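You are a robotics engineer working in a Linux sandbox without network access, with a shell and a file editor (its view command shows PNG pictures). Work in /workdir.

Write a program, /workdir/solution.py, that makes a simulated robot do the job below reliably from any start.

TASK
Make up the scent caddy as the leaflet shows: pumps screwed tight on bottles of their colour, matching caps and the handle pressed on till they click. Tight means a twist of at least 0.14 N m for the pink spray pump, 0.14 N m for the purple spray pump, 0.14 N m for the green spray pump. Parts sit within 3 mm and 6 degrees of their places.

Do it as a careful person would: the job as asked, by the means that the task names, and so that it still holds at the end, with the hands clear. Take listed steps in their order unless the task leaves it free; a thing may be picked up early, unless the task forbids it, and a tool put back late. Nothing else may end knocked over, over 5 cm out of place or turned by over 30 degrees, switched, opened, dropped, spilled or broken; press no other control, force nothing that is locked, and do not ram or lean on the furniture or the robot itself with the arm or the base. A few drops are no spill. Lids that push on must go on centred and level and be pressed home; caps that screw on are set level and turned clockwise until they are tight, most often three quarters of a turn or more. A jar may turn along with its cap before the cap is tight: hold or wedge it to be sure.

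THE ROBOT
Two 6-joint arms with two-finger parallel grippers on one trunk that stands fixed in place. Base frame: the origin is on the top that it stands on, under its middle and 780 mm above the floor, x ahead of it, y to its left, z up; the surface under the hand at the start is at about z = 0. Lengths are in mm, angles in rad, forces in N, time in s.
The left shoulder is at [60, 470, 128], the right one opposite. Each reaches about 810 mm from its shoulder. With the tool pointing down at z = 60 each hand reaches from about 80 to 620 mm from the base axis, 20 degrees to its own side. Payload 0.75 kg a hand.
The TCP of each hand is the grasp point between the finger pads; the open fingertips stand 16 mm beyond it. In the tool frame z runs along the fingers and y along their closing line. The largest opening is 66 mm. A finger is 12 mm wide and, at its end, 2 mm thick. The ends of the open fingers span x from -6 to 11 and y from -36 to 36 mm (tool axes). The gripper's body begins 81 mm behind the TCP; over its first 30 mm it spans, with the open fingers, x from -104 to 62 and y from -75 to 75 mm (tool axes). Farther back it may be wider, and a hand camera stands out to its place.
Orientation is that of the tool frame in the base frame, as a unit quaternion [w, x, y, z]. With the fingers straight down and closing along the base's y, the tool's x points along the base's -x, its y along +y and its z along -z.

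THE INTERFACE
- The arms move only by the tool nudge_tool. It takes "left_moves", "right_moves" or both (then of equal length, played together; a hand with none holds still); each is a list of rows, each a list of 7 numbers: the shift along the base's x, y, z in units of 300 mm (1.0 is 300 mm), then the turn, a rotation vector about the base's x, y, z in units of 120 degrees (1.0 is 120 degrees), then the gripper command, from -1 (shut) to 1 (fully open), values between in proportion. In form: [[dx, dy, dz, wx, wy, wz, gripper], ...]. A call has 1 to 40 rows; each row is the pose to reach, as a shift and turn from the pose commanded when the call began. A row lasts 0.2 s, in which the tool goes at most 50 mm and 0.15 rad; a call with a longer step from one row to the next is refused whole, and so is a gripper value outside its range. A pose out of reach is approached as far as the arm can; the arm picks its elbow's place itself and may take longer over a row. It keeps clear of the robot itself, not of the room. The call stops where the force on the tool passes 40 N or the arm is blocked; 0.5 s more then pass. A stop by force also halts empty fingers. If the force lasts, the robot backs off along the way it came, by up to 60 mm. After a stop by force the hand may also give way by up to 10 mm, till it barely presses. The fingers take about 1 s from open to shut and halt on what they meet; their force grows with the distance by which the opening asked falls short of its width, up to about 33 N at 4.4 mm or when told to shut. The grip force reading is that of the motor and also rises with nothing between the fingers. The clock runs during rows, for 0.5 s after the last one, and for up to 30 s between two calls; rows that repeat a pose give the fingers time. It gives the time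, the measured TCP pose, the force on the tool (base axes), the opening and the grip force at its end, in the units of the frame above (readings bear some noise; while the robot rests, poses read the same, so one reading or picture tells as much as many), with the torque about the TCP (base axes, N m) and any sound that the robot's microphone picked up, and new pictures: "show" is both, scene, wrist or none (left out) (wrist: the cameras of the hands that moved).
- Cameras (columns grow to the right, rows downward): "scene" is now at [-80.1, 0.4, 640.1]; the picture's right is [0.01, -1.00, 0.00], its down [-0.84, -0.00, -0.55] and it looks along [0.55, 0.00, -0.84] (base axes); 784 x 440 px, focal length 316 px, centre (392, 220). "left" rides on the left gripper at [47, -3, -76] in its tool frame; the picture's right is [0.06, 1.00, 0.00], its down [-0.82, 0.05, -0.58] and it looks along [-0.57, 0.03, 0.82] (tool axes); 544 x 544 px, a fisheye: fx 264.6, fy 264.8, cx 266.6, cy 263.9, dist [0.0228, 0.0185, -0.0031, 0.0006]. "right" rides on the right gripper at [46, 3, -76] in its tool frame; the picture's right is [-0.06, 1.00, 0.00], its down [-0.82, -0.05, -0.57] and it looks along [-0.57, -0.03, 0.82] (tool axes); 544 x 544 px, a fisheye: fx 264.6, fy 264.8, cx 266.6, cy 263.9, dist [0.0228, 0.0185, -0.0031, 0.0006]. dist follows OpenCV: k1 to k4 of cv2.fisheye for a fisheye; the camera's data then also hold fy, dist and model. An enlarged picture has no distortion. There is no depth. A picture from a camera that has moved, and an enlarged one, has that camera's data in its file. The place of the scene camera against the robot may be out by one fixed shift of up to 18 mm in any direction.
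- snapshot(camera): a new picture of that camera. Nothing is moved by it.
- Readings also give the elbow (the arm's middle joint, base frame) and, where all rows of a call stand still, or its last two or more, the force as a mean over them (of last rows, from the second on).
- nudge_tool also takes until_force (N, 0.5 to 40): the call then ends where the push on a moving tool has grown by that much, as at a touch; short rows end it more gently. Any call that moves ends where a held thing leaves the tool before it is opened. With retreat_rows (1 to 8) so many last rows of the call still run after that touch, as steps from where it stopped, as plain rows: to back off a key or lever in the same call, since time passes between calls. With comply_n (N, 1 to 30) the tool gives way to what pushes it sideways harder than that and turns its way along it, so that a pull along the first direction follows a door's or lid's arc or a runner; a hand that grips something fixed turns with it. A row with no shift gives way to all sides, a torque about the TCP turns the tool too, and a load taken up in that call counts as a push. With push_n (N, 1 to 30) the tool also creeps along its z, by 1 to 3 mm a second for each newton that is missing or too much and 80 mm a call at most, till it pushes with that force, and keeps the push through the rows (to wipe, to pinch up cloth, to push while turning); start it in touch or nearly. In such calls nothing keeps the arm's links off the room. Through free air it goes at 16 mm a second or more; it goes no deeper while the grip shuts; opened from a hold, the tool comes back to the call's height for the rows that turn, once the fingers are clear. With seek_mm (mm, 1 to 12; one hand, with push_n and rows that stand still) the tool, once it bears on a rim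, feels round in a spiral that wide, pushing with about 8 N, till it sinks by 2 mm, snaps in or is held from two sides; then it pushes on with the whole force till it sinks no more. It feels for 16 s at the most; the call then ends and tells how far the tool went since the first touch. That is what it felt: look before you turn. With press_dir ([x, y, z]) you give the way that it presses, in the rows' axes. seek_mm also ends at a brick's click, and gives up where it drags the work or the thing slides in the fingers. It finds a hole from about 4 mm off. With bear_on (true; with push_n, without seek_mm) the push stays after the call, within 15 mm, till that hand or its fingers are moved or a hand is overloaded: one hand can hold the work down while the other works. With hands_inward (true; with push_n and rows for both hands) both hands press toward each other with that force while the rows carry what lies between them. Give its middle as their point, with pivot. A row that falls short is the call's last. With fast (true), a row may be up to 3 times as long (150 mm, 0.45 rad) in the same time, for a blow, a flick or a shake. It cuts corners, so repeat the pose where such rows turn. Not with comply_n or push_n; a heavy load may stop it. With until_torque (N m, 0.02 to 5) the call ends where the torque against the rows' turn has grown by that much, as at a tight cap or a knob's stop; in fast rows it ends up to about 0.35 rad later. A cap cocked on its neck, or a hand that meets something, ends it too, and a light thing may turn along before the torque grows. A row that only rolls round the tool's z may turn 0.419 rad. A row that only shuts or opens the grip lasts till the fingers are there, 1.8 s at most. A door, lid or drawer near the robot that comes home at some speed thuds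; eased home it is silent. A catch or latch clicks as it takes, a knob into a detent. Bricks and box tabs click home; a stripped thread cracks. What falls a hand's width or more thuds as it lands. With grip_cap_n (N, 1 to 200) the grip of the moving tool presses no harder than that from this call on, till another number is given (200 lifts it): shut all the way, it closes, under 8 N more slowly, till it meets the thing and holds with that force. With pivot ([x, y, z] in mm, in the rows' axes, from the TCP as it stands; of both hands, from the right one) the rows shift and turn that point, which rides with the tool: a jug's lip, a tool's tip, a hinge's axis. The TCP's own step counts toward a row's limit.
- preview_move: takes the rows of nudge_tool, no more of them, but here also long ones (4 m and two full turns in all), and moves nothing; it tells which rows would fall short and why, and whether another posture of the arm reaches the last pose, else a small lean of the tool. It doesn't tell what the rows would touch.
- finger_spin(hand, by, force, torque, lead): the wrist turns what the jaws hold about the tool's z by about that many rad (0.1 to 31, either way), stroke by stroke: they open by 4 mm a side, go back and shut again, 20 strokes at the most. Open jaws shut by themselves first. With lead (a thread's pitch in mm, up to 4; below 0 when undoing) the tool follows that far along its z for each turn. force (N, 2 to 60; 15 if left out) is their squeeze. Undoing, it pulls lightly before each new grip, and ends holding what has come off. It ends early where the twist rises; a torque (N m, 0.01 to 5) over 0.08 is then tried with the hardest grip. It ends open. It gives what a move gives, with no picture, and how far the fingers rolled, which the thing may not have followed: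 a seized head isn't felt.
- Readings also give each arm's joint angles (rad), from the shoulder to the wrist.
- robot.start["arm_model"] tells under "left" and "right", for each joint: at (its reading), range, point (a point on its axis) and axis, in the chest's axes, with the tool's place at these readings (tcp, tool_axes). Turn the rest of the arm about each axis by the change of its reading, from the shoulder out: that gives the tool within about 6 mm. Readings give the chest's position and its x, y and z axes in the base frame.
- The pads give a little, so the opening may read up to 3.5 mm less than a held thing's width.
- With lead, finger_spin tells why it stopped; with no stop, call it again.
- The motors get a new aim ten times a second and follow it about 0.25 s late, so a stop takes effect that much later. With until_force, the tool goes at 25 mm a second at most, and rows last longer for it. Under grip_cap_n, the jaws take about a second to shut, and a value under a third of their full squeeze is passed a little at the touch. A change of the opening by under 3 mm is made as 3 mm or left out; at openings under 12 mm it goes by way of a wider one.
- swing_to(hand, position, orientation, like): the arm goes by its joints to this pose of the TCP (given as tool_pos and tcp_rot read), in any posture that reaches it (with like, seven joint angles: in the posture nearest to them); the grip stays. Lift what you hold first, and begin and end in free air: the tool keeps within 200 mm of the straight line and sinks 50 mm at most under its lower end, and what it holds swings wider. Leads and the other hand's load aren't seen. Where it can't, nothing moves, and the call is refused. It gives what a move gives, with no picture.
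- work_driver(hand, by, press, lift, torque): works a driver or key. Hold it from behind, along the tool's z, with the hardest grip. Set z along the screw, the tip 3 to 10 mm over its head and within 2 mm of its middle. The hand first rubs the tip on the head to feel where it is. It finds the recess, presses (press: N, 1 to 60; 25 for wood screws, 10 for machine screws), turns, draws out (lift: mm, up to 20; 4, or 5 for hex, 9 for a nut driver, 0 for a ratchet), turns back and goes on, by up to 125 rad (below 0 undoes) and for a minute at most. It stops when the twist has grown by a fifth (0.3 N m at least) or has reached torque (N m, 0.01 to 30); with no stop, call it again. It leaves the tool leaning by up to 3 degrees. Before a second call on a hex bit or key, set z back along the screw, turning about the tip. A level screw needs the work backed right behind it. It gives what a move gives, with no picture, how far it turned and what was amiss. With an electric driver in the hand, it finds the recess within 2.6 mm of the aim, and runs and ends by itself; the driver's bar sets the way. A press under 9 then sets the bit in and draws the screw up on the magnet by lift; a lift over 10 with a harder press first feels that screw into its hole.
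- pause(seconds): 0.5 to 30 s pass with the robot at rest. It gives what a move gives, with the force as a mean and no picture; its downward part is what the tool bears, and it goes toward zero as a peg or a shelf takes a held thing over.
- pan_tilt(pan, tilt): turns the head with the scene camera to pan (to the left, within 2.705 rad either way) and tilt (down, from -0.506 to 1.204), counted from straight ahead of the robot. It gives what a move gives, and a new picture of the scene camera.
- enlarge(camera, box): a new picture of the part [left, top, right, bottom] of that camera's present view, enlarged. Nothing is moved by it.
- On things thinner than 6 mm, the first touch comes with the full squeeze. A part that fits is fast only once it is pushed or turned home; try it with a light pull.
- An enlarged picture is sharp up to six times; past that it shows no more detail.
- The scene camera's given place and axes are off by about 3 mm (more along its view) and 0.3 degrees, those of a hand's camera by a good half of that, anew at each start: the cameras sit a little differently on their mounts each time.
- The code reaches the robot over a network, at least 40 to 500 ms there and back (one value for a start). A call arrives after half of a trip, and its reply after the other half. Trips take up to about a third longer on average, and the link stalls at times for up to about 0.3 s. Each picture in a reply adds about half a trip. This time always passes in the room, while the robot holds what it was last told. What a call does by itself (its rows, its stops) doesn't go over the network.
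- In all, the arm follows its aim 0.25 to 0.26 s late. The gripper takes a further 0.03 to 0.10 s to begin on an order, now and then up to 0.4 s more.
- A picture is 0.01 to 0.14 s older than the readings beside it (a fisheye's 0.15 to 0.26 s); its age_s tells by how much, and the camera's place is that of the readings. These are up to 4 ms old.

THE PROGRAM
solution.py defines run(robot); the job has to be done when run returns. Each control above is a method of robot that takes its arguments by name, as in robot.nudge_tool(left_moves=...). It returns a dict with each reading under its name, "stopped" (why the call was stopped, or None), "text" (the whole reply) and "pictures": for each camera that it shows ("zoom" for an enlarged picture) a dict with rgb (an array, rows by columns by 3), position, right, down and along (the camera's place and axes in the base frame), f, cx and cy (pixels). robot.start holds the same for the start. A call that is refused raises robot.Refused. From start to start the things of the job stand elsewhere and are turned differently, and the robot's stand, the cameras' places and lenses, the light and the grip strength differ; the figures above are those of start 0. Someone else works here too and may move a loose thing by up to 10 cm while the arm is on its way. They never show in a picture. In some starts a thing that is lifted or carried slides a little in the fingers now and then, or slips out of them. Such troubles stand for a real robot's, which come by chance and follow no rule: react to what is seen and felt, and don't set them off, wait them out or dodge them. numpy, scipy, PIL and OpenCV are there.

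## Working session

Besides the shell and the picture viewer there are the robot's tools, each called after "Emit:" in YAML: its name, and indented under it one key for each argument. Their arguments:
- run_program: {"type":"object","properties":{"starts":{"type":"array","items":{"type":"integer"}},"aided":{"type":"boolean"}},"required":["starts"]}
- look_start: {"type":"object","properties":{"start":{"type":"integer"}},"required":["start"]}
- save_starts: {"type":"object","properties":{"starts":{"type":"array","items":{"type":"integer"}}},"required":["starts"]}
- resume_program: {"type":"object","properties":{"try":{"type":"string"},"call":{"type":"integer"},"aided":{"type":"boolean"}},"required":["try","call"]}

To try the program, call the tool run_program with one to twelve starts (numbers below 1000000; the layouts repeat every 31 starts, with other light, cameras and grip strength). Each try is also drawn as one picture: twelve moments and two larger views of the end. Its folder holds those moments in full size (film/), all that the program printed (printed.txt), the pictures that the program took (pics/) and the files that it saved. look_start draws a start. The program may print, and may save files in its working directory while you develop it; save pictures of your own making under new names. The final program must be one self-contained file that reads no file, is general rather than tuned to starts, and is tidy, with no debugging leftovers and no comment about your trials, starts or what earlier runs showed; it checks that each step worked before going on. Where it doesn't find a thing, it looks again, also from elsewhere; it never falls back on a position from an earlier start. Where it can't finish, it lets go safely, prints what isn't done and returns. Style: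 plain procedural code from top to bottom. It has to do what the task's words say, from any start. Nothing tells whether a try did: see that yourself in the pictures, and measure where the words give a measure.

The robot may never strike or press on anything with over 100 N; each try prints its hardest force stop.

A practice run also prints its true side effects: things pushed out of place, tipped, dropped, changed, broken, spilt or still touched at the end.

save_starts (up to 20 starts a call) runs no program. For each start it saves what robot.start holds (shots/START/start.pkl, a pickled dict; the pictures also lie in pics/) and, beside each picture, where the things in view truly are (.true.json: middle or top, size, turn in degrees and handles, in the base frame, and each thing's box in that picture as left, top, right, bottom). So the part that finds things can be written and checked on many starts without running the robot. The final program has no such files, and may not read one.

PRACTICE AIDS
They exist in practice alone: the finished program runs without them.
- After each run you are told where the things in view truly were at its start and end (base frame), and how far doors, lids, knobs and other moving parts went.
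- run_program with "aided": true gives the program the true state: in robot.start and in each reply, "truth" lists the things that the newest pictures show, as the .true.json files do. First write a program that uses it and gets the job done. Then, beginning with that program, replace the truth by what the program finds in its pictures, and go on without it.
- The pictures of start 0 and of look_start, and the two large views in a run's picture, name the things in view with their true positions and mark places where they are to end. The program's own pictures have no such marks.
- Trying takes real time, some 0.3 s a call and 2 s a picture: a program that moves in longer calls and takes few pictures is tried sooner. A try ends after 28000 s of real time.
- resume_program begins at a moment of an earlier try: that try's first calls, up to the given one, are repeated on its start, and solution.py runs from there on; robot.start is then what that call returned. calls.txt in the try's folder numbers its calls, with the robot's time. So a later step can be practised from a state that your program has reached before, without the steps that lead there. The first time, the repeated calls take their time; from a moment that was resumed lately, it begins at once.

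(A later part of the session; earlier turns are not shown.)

```bash
cd /workdir; cat > solution.py <<'E'
import numpy as np, cv2
def run(robot):
    s=robot.start
    def rows(d,n,g=1): return [[d[0]/300*(i+1)/n,d[1]/300*(i+1)/n,d[2]/300*(i+1)/n,0,0,0,g] for i in range(n)]
    L=np.array([200,430,330])-np.array(s['left_tool_pos']); R=np.array([220,-430,330])-np.array(s['right_tool_pos'])
    r=robot.nudge_tool(left_moves=rows(L,12),right_moves=rows(R,12),show='both')
    print(r['text'])
    for b in [[230,20,420,165],[230,20,330,95],[320,20,420,95],[230,90,330,165],[320,90,420,165],[335,170,465,245],[225,130,355,245],[450,150,580,245]]:
        r=robot.enlarge(camera='scene',box=b)
        p=r['pictures']['zoom']; print(r['text']); print({k:(v if k!='rgb' else v.shape) for k,v in p.items()})
    r=robot.enlarge(camera='left',box=[200,200,300,300])
    p=r['pictures']['zoom']; print(r['text']); print({k:(v if k!='rgb' else v.shape) for k,v in p.items()})
    print(r.keys())
E
```

```text
(no output)
```

Emit:
run_program:
  starts: [0]
  aided: true

```text
start 0: the program ran to its end; ended at 7 s after 10 calls; force stops 0; side effects: none; picture: runs/004_start0/film.png
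truly, at the start (base frame, mm): pink scent bottle middle [305.0, 225.0, 57.0], turned -90.0 degrees; purple scent bottle middle [305.0, 150.0, 57.0], turned -90.0 degrees; green scent bottle middle [305.0, 300.0, 57.0], turned -90.0 degrees; pink spray pump middle [385.0, -327.0, 71.0], turned -90.0 degrees; purple spray pump middle [385.0, -265.0, 71.0], turned -90.0 degrees; green spray pump middle [385.0, -203.0, 71.0], turned -90.0 degrees; pink dust cap middle [352.0, -383.0, 22.0], turned 173.0 degrees; purple dust cap middle [290.0, -265.0, 22.0], turned -90.0 degrees; green dust cap middle [290.0, -203.0, 22.0], turned -90.0 degrees; grey carrying handle middle [420.0, 225.0, 84.0], turned -90.0 degrees; white bottle holder middle [335.0, -20.0, 31.0], turned -90.0 degrees; scent sprayer board middle [345.0, -20.0, 43.0], turned -90.0 degrees; leaflet middle [630.0, 150.0, 133.0], turned -90.0 degrees; bunch of keys middle [207.0, -444.0, 4.0], turned -90.0 degrees; spray head middle [624.0, -415.0, 111.0], turned 152.0 degrees; heat dial middle [674.0, -214.0, 101.0], turned to 0.0 degrees (shut 0.0, open 270.0)
truly, at the end (base frame, mm): pink scent bottle middle [305.0, 225.0, 57.0], turned -90.0 degrees; purple scent bottle middle [305.0, 150.0, 57.0], turned -90.0 degrees; green scent bottle middle [305.0, 300.0, 57.0], turned -90.0 degrees; pink spray pump middle [385.0, -327.0, 71.0], turned -90.0 degrees; purple spray pump middle [385.0, -265.0, 71.0], turned -90.0 degrees; green spray pump middle [385.0, -203.0, 71.0], turned -90.0 degrees; pink dust cap middle [352.0, -383.0, 22.0], turned 173.0 degrees; purple dust cap middle [290.0, -265.0, 22.0], turned -90.0 degrees; green dust cap middle [290.0, -203.0, 22.0], turned -90.0 degrees; grey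 carrying handle middle [420.0, 225.0, 84.0], turned -90.0 degrees; bunch of keys middle [207.0, -444.0, 4.0], turned -90.0 degrees; left brass key middle [200.0, -468.0, 2.0], turned to -60.0 degrees (shut -60.0, open 60.0); right brass key middle [231.0, -481.0, 2.0], turned to -60.0 degrees (shut -60.0, open 60.0); folded blue jersey middle [405.0, -648.0, 93.0], turned -91.0 degrees; folded brown cloth middle [427.0, -675.0, 119.0], its own corners [[293.0, -564.0, 117.0], [295.0, -570.0, 119.0], [299.0, -571.0, 121.0], [306.0, -567.0, 122.0]], 27% lying open; folded teal batik headscarf middle [429.0, -684.0, 126.0], its own corners [[308.0, -580.0, 125.0], [309.0, -586.0, 126.0], [314.0, -586.0, 128.0], [320.0, -583.0, 129.0]], 27% lying open
truly, parts that move: heat dial turns from 0 (shut) to 270 (open) degrees: 0 at the start, 0 to 0 on the way, 0 at the end; left brass key turns from -60 (shut) to 60 (open) degrees: -60 at the start, -60 to -60 on the way, -60 at the end; right brass key turns from -60 (shut) to 60 (open) degrees: -60 at the start, -60 to -60 on the way, -60 at the end
ht': array([ 0.0057, -1.    ,  0.    ]), 'down': array([-0.8381, -0.0048, -0.5454]), 'along': array([ 0.5454,  0.0031, -0.8382]), 'f': 1851.9, 'cx': 1049.1, 'cy': 1173.3, 'age_s': 0.093, 'rgb': (440, 784, 3)}
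5.87 times; it has an f, cx and cy of its own
{'position': array([-8.010e+01,  4.000e-01,  6.401e+02]), 'right': array([ 0.0057, -1.    ,  0.    ]), 'down': array([-0.8381, -0.0048, -0.5454]), 'along': array([ 0.5454,  0.0031, -0.8382]), 'f': 1851.9, 'cx': 521.1, 'cy': 1173.3, 'age_s': 0.107, 'rgb': (440, 784, 3)}
5.87 times; it has an f, cx and cy of its own
{'position': array([-8.010e+01,  4.000e-01,  6.401e+02]), 'right': array([ 0.0057, -1.    ,  0.    ]), 'down': array([-0.8381, -0.0048, -0.5454]), 'along': array([ 0.5454,  0.0031, -0.8382]), 'f': 1851.9, 'cx': 1049.1, 'cy': 762.7, 'age_s': 0.111, 'rgb': (440, 784, 3)}
5.87 times; it has an f, cx and cy of its own
{'position': array([-8.010e+01,  4.000e-01,  6.401e+02]), 'right': array([ 0.0057, -1.    ,  0.    ]), 'down': array([-0.8381, -0.0048, -0.5454]), 'along': array([ 0.5454,  0.0031, -0.8382]), 'f': 1851.9, 'cx': 521.1, 'cy': 762.7, 'age_s': 0.094, 'rgb': (440, 784, 3)}
5.87 times; it has an f, cx and cy of its own
{'position': array([-8.010e+01,  4.000e-01,  6.401e+02]), 'right': array([ 0.0057, -1.    ,  0.    ]), 'down': array([-0.8381, -0.0048, -0.5454]), 'along': array([ 0.5454,  0.0031, -0.8382]), 'f': 1851.9, 'cx': 345.1, 'cy': 293.3, 'age_s': 0.098, 'rgb': (440, 784, 3)}
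3.83 times; it has an f, cx and cy of its own
{'position': array([-8.010e+01,  4.000e-01,  6.401e+02]), 'right': array([ 0.0057, -1.    ,  0.    ]), 'down': array([-0.8381, -0.0048, -0.5454]), 'along': array([ 0.5454,  0.0031, -0.8382]), 'f': 1207.8, 'cx': 782.3, 'cy': 344.3, 'age_s': 0.082, 'rgb': (440, 784, 3)}
4.63 times; it has an f, cx and cy of its own
{'position': array([-8.010e+01,  4.000e-01,  6.401e+02]), 'right': array([ 0.0057, -1.    ,  0.    ]), 'down': array([-0.8381, -0.0048, -0.5454]), 'along': array([ 0.5454,  0.0031, -0.8382]), 'f': 1462.1, 'cx': -177.7, 'cy': 324.2, 'age_s': 0.096, 'rgb': (440, 784, 3)}
5.26 times; it has an f, cx and cy of its own
{'position': array([154.1, 428.3, 413.4]), 'right': array([-0.0537,  0.9985,  0.003 ]), 'down': array([0.8217, 0.0425, 0.5683]), 'along': array([ 0.5673,  0.0329, -0.8228]), 'f': 1391.5, 'cx': 363.9, 'cy': 349.1, 'age_s': 0.157, 'rgb': (544, 544, 3)}
dict_keys(['stopped', 'text', '5.26 times; it has an f, cx and cy of its own', 'truth', 'pictures'])
```

```bash
cd /workdir; ls runs/004_start0 runs/004_start0/pics; cat runs/004_start0/calls.txt; head -30 runs/004_start0/printed.txt; python3 -c "
import cv2,numpy as np,glob
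fs=sorted(glob.glob('runs/004_start0/pics/*zoom*.png'))
print(fs)
ims=[cv2.imread(f) for f in fs]
cv2.imwrite('m1.png',np.vstack([np.hstack(ims[i:i+2]) for i in (1,3)]))
cv2.imwrite('m2.png',np.vstack([np.hstack([ims[0],ims[5]]),np.hstack(ims[6:8])]))
"
```

```text
runs/004_start0:
calls.txt
film
film.png
pics
printed.txt
solution.py

runs/004_start0/pics:
000_left.json
000_left.png
000_right.json
000_right.png
000_scene.json
000_scene.png
001_left.json
001_left.png
001_right.json
001_right.png
001_scene.json
001_scene.png
002_zoom.json
002_zoom.png
003_zoom.json
003_zoom.png
004_zoom.json
004_zoom.png
005_zoom.json
005_zoom.png
006_zoom.json
006_zoom.png
007_zoom.json
007_zoom.png
008_zoom.json
008_zoom.png
009_zoom.json
009_zoom.png
010_zoom.json
010_zoom.png
1 3.1 s nudge_tool
2 3.7 s enlarge
3 4.1 s enlarge
4 4.5 s enlarge
5 4.8 s enlarge
6 5.2 s enlarge
7 5.5 s enlarge
8 5.9 s enlarge
9 6.3 s enlarge
10 6.7 s enlarge
time: 3.1
left_tool_pos: [200.3, 430.5, 338.2]
left_tcp_rot: [-0.004, 0.003, 1.0, 0.001]
left_force: [1.4, -0.8, 4.6]
left_moment: [-0.05, -0.09, 0.03]
left_width: 65.9
left_gripper_force: 0.0
left_joint angles: [0.274, -0.611, 0.0, 1.735, 0.0, 2.026, 0.271]
left_elbow: [-58.9, 503.0, 408.2]
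right_tool_pos: [220.9, -429.2, 337.0]
right_tcp_rot: [-0.001, -0.002, 1.0, 0.0]
right_force: [2.8, 1.6, 3.6]
right_moment: [-0.03, -0.1, -0.07]
right_width: 65.9
right_gripper_force: 0.0
right_joint angles: [0.248, -0.555, 0.0, 1.705, 0.002, 1.995, 0.244]
right_elbow: [-43.8, -496.0, 413.9]
left joints allow a turn about the tool's z of: [3.316, -2.793]
right joints allow a turn about the tool's z of: [2.793, -3.142]
chest position: [-0.3, 0.0, 127.8]
chest axes: [[1.0, 0.0, 0.0], [0.0, 1.0, 0.0], [0.0, 0.0, 1.0]]
head pan, tilt: [0.005, 0.993]
3.03 times; it has an f, cx and cy of its own
{'position': array([-8.010e+01,  4.000e-01,  6.401e+02]), 'right': array([ 0.0057, -1.    ,  0.    ]), 'down': array([-0.8381, -0.0048, -0.5454]), 'along': array([ 0.5454,  0.0031, -0.8382]), 'f': 957.9, 'cx': 595.3, 'cy': 606.9, 'age_s': 0.102, 'rgb': (440, 784, 3)}
5.87 times; it has an f, cx and cy of its own
{'position': array([-8.010e+01,  4.000e-01,  6.401e+02]), 'right': array([ 0.0057, -1.    ,  0.    ]), 'down': array([-0.8381, -0.0048, -0.5454]), 'along': array([ 0.5454,  0.0031, -0.8382]), 'f': 1851.9, 'cx': 1049.1, 'cy': 1173.3, 'age_s': 0.093, 'rgb': (440, 784, 3)}
5.87 times; it has an f, cx and cy of its own
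{'position': array([-8.010e+01,  4.000e-01,  6.401e+02]), 'right': array([ 0.0057, -1.    ,  0.    ]), 'down': array([-0.8381, -0.0048, -0.5454]), 'along': array([ 0.5454,  0.0031, -0.8382]), 'f': 1851.9, 'cx': 521.1, 'cy': 1173.3, 'age_s': 0.107, 'rgb': (440, 784, 3)}
5.87 times; it has an f, cx and cy of its own
{'position': array([-8.010e+01,  4.000e-01,  6.401e+02]), 'right': array([ 0.0057, -1.    ,  0.    ]), 'down': array([-0.8381, -0.0048, -0.5454]), 'along': array([ 0.5454,  0.0031, -0.8382]), 'f': 1851.9, 'cx': 1049.1, 'cy': 762.7, 'age_s': 0.111, 'rgb': (440, 784, 3)}
['runs/004_start0/pics/002_zoom.png', 'runs/004_start0/pics/003_zoom.png', 'runs/004_start0/pics/004_zoom.png', 'runs/004_start0/pics/005_zoom.png', 'runs/004_start0/pics/006_zoom.png', 'runs/004_start0/pics/007_zoom.png', 'runs/004_start0/pics/008_zoom.png', 'runs/004_start0/pics/009_zoom.png', 'runs/004_start0/pics/010_zoom.png']
```

View /workdir/m1.png

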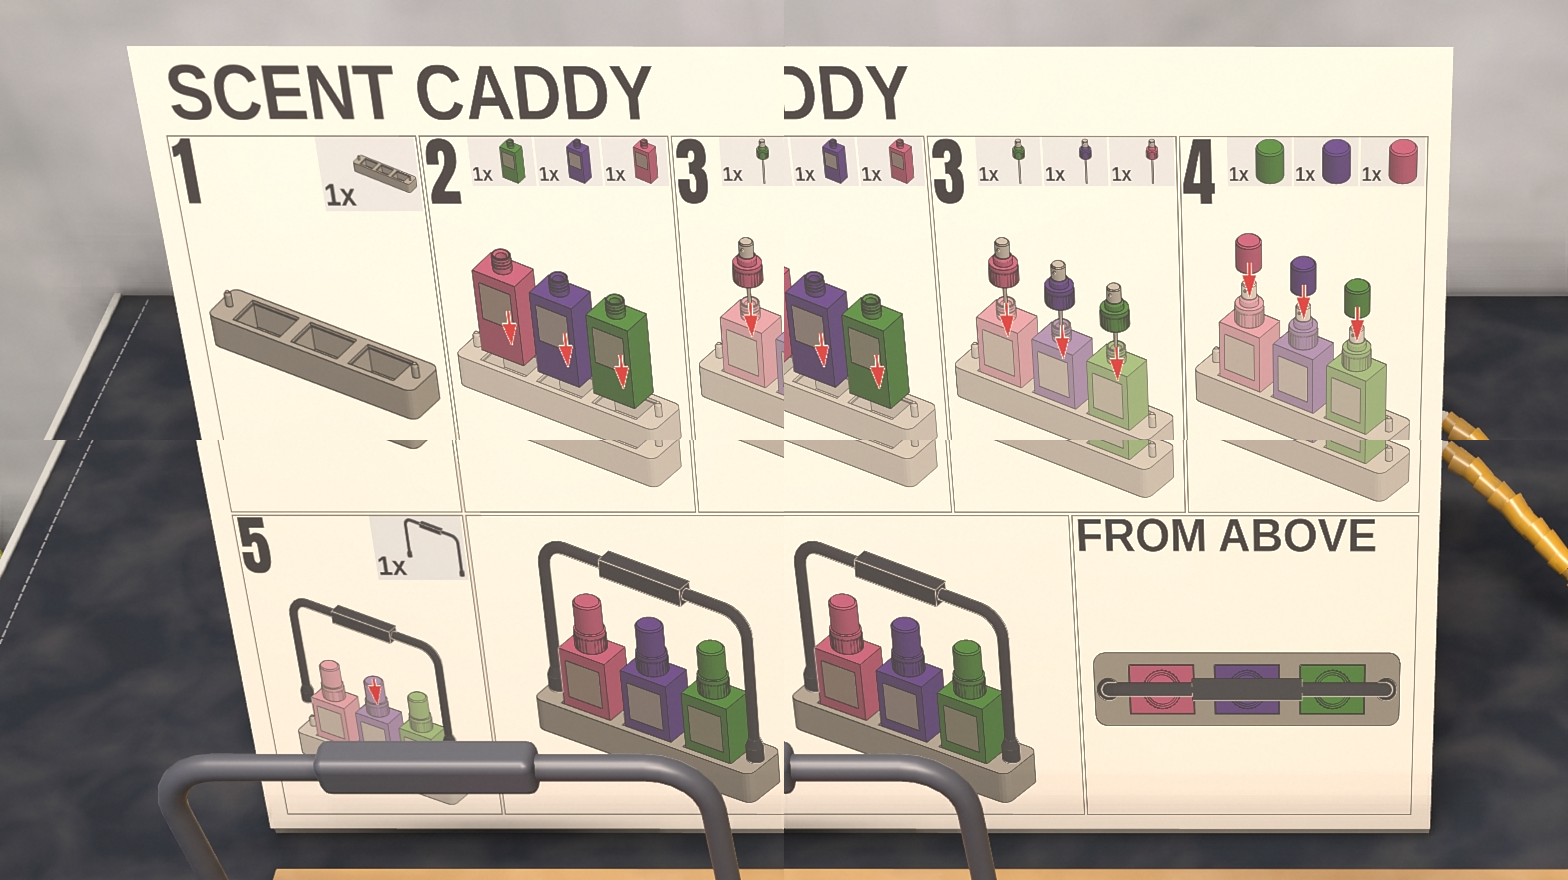

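View /workdir/m2.png

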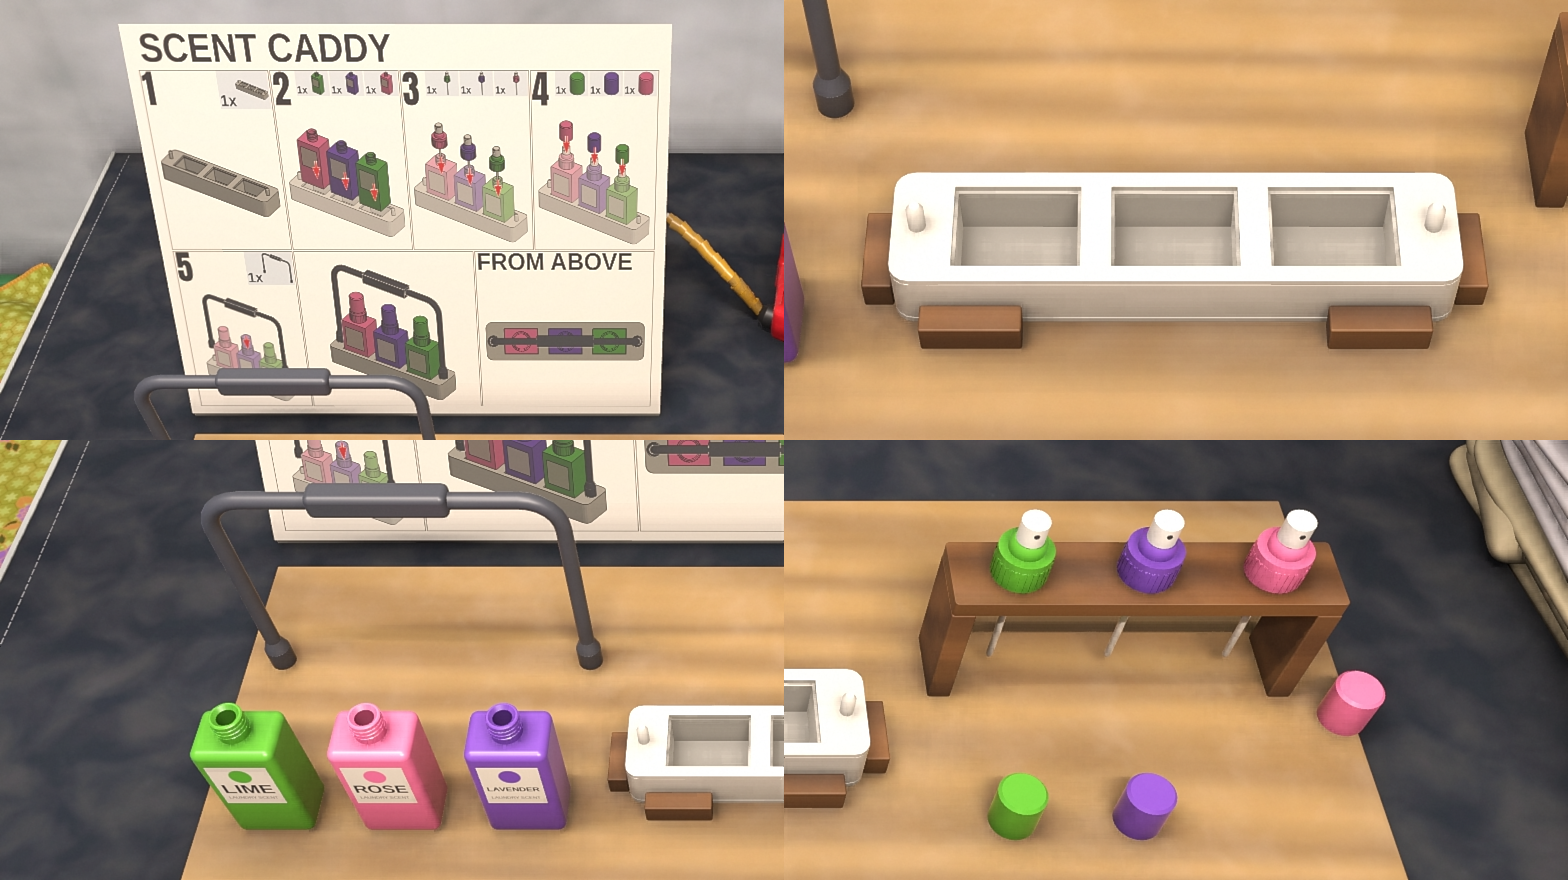

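```bash
cd /workdir; python3 -c "
import cv2,numpy as np,glob
ims=[cv2.imread(f'shots/{s}/pics/000_left.png')[190:470,110:440][::-1,::-1] for s in range(30)]
ims=[cv2.resize(i,None,fx=.8,fy=.8,interpolation=cv2.INTER_AREA) for i in ims]
cv2.imwrite('m1.png',np.vstack([np.hstack(ims[i:i+6]) for i in range(0,30,6)]))
"
```

```text
(no output)
```

View /workdir/m1.png

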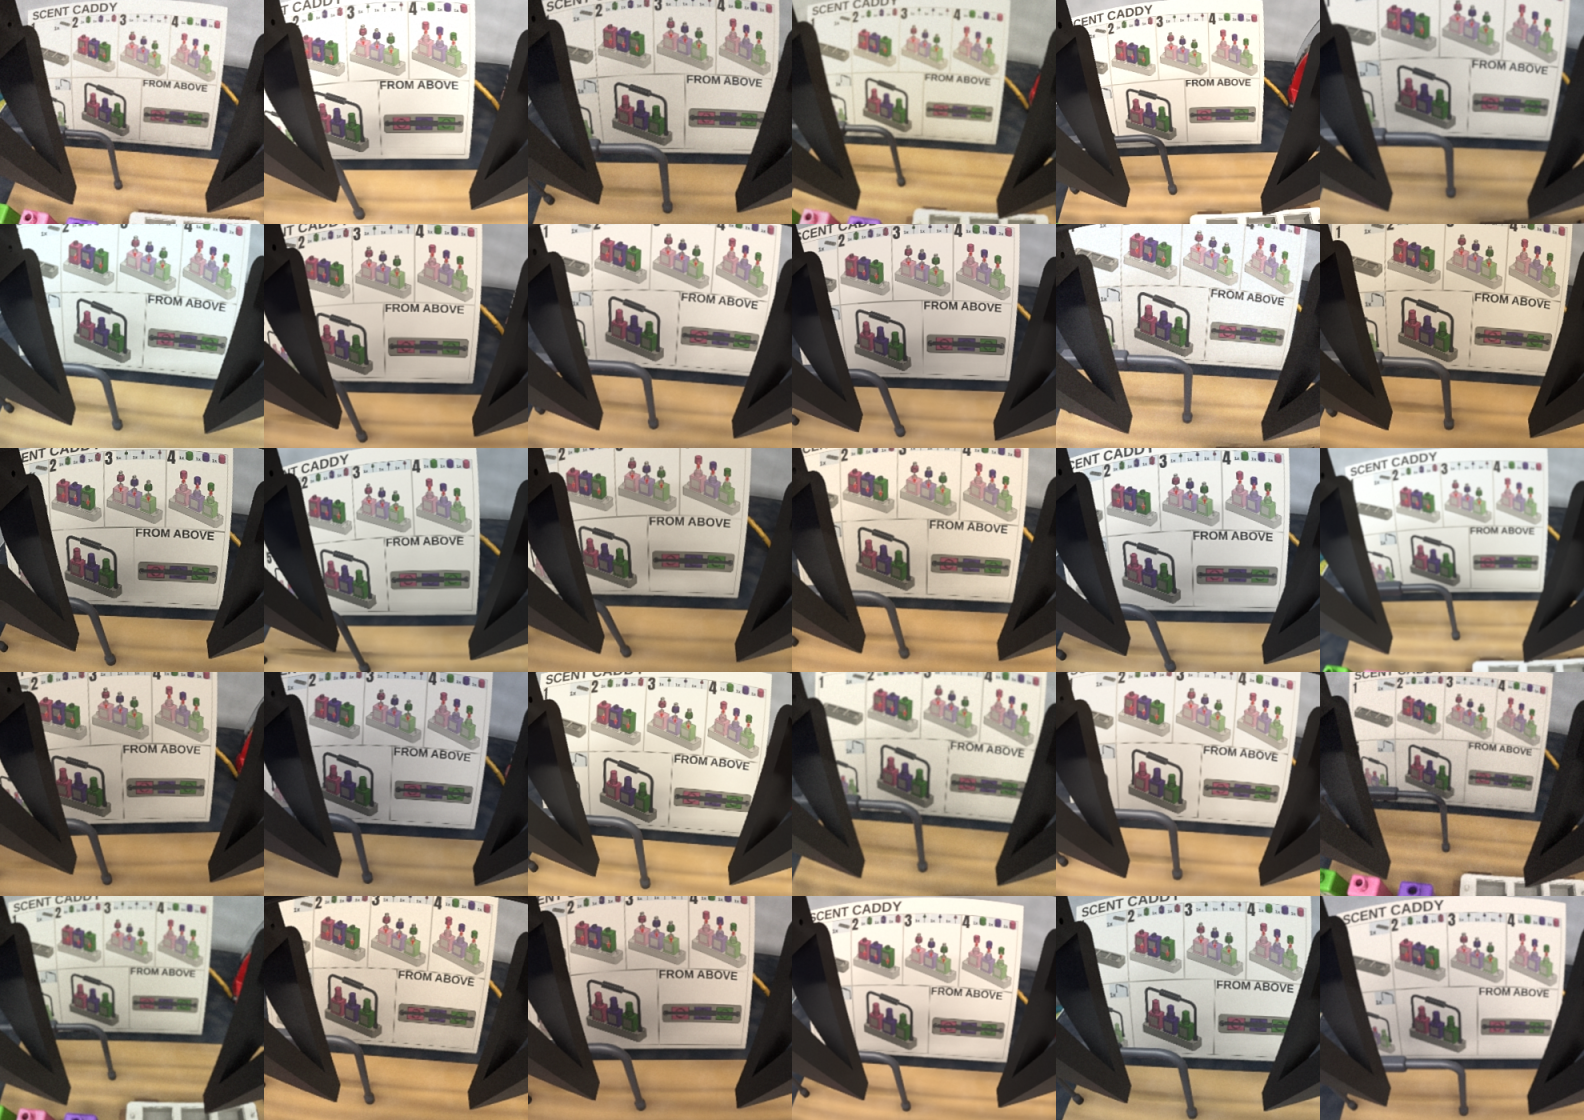

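View /workdir/runs/004_start0/film.png

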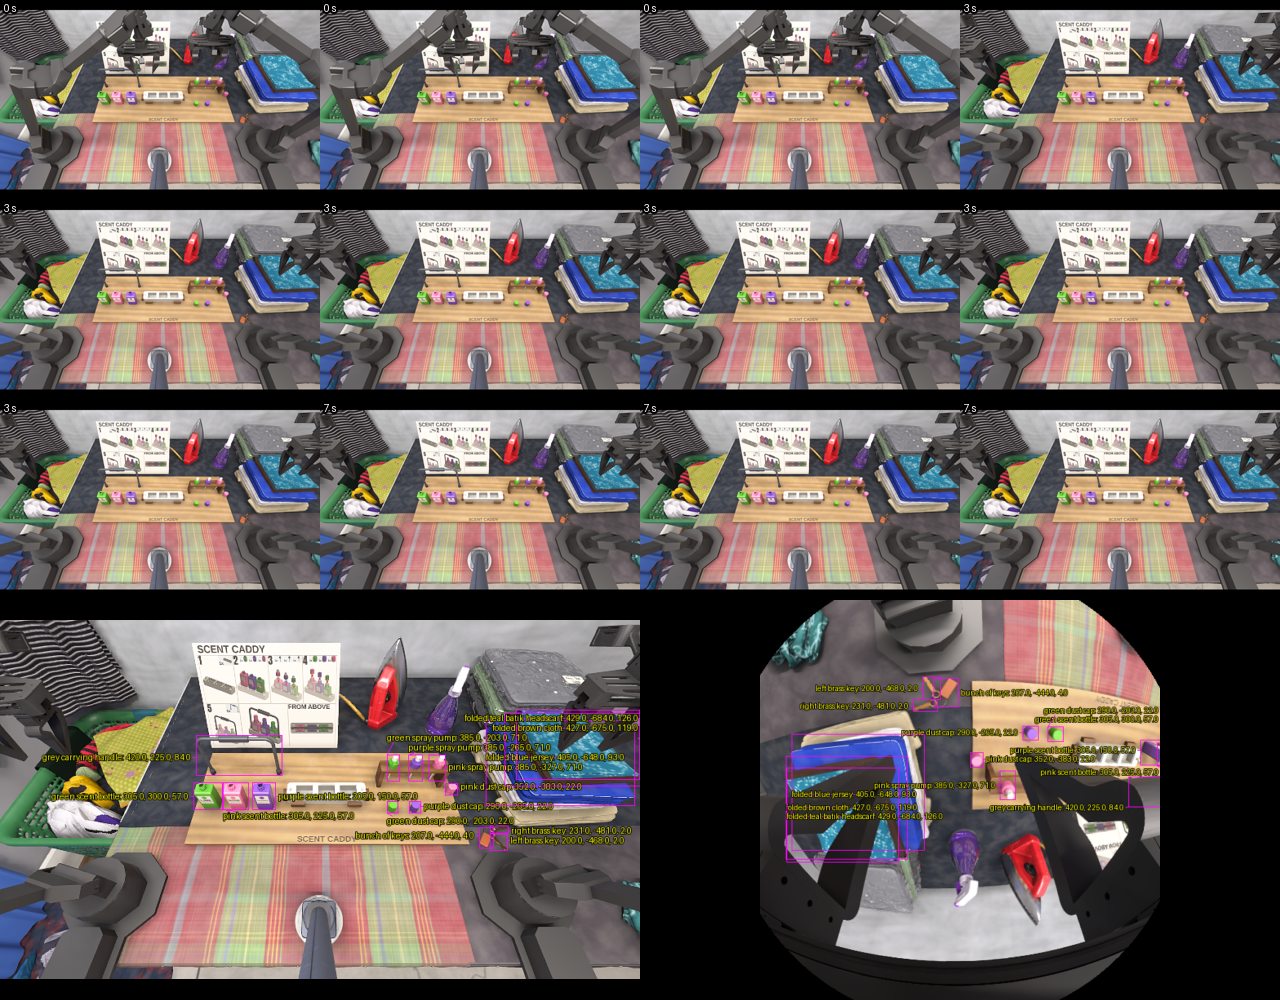

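```bash
cd /workdir; mkdir -p dev
cat > solution.py <<'E'
import numpy as np, cv2, pickle
from scipy.spatial.transform import Rotation as Rot
def run(robot):
    s=robot.start
    log=[]
    cmd=np.array(s['right_tool_pos'],float)
    def mv(d,n=1,hold=0,**k):
        nonlocal cmd
        d=np.array(d,float)
        rows=[[*(d/300*(i+1)/n),0,0,0,1] for i in range(n)]
        rows+= [rows[-1]]*hold
        r=robot.nudge_tool(right_moves=rows,**k)
        cmd=cmd+d
        print(np.round(d,1),'err',np.round(np.array(r['right_tool_pos'])-cmd,1),r['right_tcp_rot'],r['right_joint angles'],r['right_force'],r['stopped'])
        log.append((cmd.copy(),{k:v for k,v in r.items() if k!='pictures'}))
        return r
    L=np.array([250,350,300])-np.array(s['left_tool_pos'])
    robot.nudge_tool(left_moves=[[*(L/300*(i+1)/10),0,0,0,1] for i in range(10)])
    mv([0,0,0])
    mv(np.array([335,-80,170])-cmd,8)
    mv([0,0,0]);mv([0,0,0],1,10)
    for ax in range(3):
        for sg in (1,-1):
            for i in range(8):
                d=np.zeros(3);d[ax]=sg*1.5
                mv(d)
    for ax in range(3):
        for sg in (1,-1,-1,1):
            d=np.zeros(3);d[ax]=sg*25
            mv(d,3)
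    pickle.dump(log,open('log.pkl','wb'))
E
```

```text
(no output)
```

Emit:
run_program:
  starts: [0]

```text
start 0: the program ran to its end; ended at 73 s after 65 calls; force stops 0; side effects: none; picture: runs/005_start0/film.png
truly, at the start (base frame, mm): pink scent bottle middle [305.0, 225.0, 57.0], turned -90.0 degrees; purple scent bottle middle [305.0, 150.0, 57.0], turned -90.0 degrees; green scent bottle middle [305.0, 300.0, 57.0], turned -90.0 degrees; pink spray pump middle [385.0, -327.0, 71.0], turned -90.0 degrees; purple spray pump middle [385.0, -265.0, 71.0], turned -90.0 degrees; green spray pump middle [385.0, -203.0, 71.0], turned -90.0 degrees; pink dust cap middle [352.0, -383.0, 22.0], turned 173.0 degrees; purple dust cap middle [290.0, -265.0, 22.0], turned -90.0 degrees; green dust cap middle [290.0, -203.0, 22.0], turned -90.0 degrees; grey carrying handle middle [420.0, 225.0, 84.0], turned -90.0 degrees; white bottle holder middle [335.0, -20.0, 31.0], turned -90.0 degrees; scent sprayer board middle [345.0, -20.0, 43.0], turned -90.0 degrees; leaflet middle [630.0, 150.0, 133.0], turned -90.0 degrees; bunch of keys middle [207.0, -444.0, 4.0], turned -90.0 degrees; spray head middle [624.0, -415.0, 111.0], turned 152.0 degrees; heat dial middle [674.0, -214.0, 101.0], turned to 0.0 degrees (shut 0.0, open 270.0)
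truly, at the end (base frame, mm): pink scent bottle middle [305.0, 225.0, 57.0], turned -90.0 degrees; purple scent bottle middle [305.0, 150.0, 57.0], turned -90.0 degrees; green scent bottle middle [305.0, 300.0, 57.0], turned -90.0 degrees; pink spray pump middle [385.0, -327.0, 71.0], turned -90.0 degrees; purple spray pump middle [385.0, -265.0, 71.0], turned -90.0 degrees; green spray pump middle [385.0, -203.0, 71.0], turned -90.0 degrees; pink dust cap middle [352.0, -383.0, 22.0], turned 173.0 degrees; purple dust cap middle [290.0, -265.0, 22.0], turned -90.0 degrees; green dust cap middle [290.0, -203.0, 22.0], turned -90.0 degrees; grey carrying handle middle [420.0, 225.0, 84.0], turned -90.0 degrees; white bottle holder middle [335.0, -20.0, 31.0], turned -90.0 degrees; scent sprayer board middle [345.0, -20.0, 43.0], turned -90.0 degrees; heat dial middle [674.0, -214.0, 101.0], turned to 0.0 degrees (shut 0.0, open 270.0); leaflet middle [630.0, 150.0, 133.0], turned -90.0 degrees; red iron middle [692.0, -171.0, 129.0], turned 150.0 degrees; bunch of keys middle [207.0, -444.0, 4.0], turned -90.0 degrees
truly, parts that move: heat dial turns from 0 (shut) to 270 (open) degrees: 0 at the start, 0 to 0 on the way, 0 at the end; left brass key turns from -60 (shut) to 60 (open) degrees: -60 at the start, -60 to -60 on the way, -60 at the end
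1.133, 0.002, 1.597, 0.953] [4.0, 6.4, 0.7] None
[ 0.   0.  -1.5] err [-1.7  0.2 -9.5] [-0.011, -0.003, 1.0, -0.014] [0.96, 0.447, 0.0, 1.141, 0.002, 1.588, 0.953] [6.2, 10.0, 2.4] None
[ 0.   0.  -1.5] err [-1.8 -0.2 -9.4] [-0.011, -0.003, 1.0, -0.014] [0.96, 0.447, 0.0, 1.147, 0.002, 1.585, 0.953] [6.6, 7.8, 1.9] None
[ 0.   0.  -1.5] err [-1.5  0.2 -8. ] [-0.01, -0.003, 1.0, -0.014] [0.96, 0.447, 0.0, 1.147, 0.002, 1.581, 0.953] [3.4, 6.7, 1.7] None
[ 0.   0.  -1.5] err [-1.8  0.3 -7.8] [-0.01, -0.003, 1.0, -0.013] [0.96, 0.447, 0.0, 1.15, 0.002, 1.578, 0.953] [5.1, 8.4, 2.1] None
[ 0.   0.  -1.5] err [-2.  -0.2 -9.1] [-0.01, -0.003, 1.0, -0.014] [0.96, 0.447, 0.0, 1.161, 0.002, 1.569, 0.953] [5.6, 8.8, 2.5] None
[ 0.   0.  -1.5] err [-1.5  0.3 -8.9] [-0.009, -0.003, 1.0, -0.013] [0.96, 0.447, 0.0, 1.164, 0.002, 1.564, 0.953] [5.7, 9.3, 1.1] None
[25.  0.  0.] err [-2.3 -2.6 -2.4] [-0.006, -0.002, 1.0, -0.008] [0.916, 0.485, 0.0, 1.079, 0.002, 1.597, 0.911] [-5.7, -8.2, -3.0] None
[-25.   0.   0.] err [ 1.6 -1.9 -9.2] [-0.01, -0.003, 1.0, -0.014] [0.951, 0.449, 0.0, 1.162, 0.002, 1.566, 0.946] [6.1, 8.7, 1.7] None
[-25.   0.   0.] err [ 0.6 -3.1 -7.1] [-0.01, -0.003, 1.0, -0.014] [0.995, 0.387, 0.0, 1.253, 0.002, 1.536, 0.99] [5.1, 9.1, 0.9] None
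[25.  0.  0.] err [-3.9 -3.8 -2. ] [-0.006, -0.002, 1.0, -0.008] [0.958, 0.417, 0.0, 1.189, 0.002, 1.557, 0.953] [-6.3, -7.8, -3.0] None
[ 0. 25.  0.] err [-2.2 -5.2 -1.8] [-0.006, -0.003, 1.0, -0.009] [0.983, 0.503, 0.0, 1.049, 0.002, 1.611, 0.977] [-4.8, -8.4, -3.0] None
[  0. -25.   0.] err [-2.7  0.8 -9.1] [-0.01, -0.002, 1.0, -0.014] [0.962, 0.449, 0.0, 1.161, 0.002, 1.567, 0.956] [6.1, 9.4, 1.8] None
[  0. -25.   0.] err [-0.9  0.4 -7.6] [-0.01, -0.003, 1.0, -0.013] [0.927, 0.372, 0.0, 1.279, 0.002, 1.525, 0.922] [4.5, 9.1, 2.1] None
[ 0. 25.  0.] err [-1.6 -5.8 -1.9] [-0.006, -0.003, 1.0, -0.008] [0.953, 0.417, 0.0, 1.189, 0.002, 1.557, 0.946] [-3.6, -8.2, -1.8] None
[ 0.  0. 25.] err [-0.8 -4.  -2.3] [-0.006, -0.003, 1.0, -0.008] [0.953, 0.424, 0.0, 1.094, 0.002, 1.644, 0.948] [-5.9, -8.2, -3.2] None
[  0.   0. -25.] err [ 0.  -3.  -0.7] [-0.005, -0.002, 1.0, -0.006] [0.953, 0.426, 0.0, 1.169, 0.002, 1.562, 0.948] [2.1, 1.5, 1.9] None
[  0.   0. -25.] err [-0.3 -3.   2. ] [-0.003, -0.002, 1.0, -0.004] [0.953, 0.426, 0.0, 1.246, 0.002, 1.482, 0.948] [1.3, 0.7, 2.2] None
[ 0.  0. 25.] err [-1.2 -4.4 -4.3] [-0.008, -0.002, 1.0, -0.01] [0.953, 0.426, 0.0, 1.182, 0.002, 1.559, 0.948] [-3.4, -6.1, -3.5] None
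```

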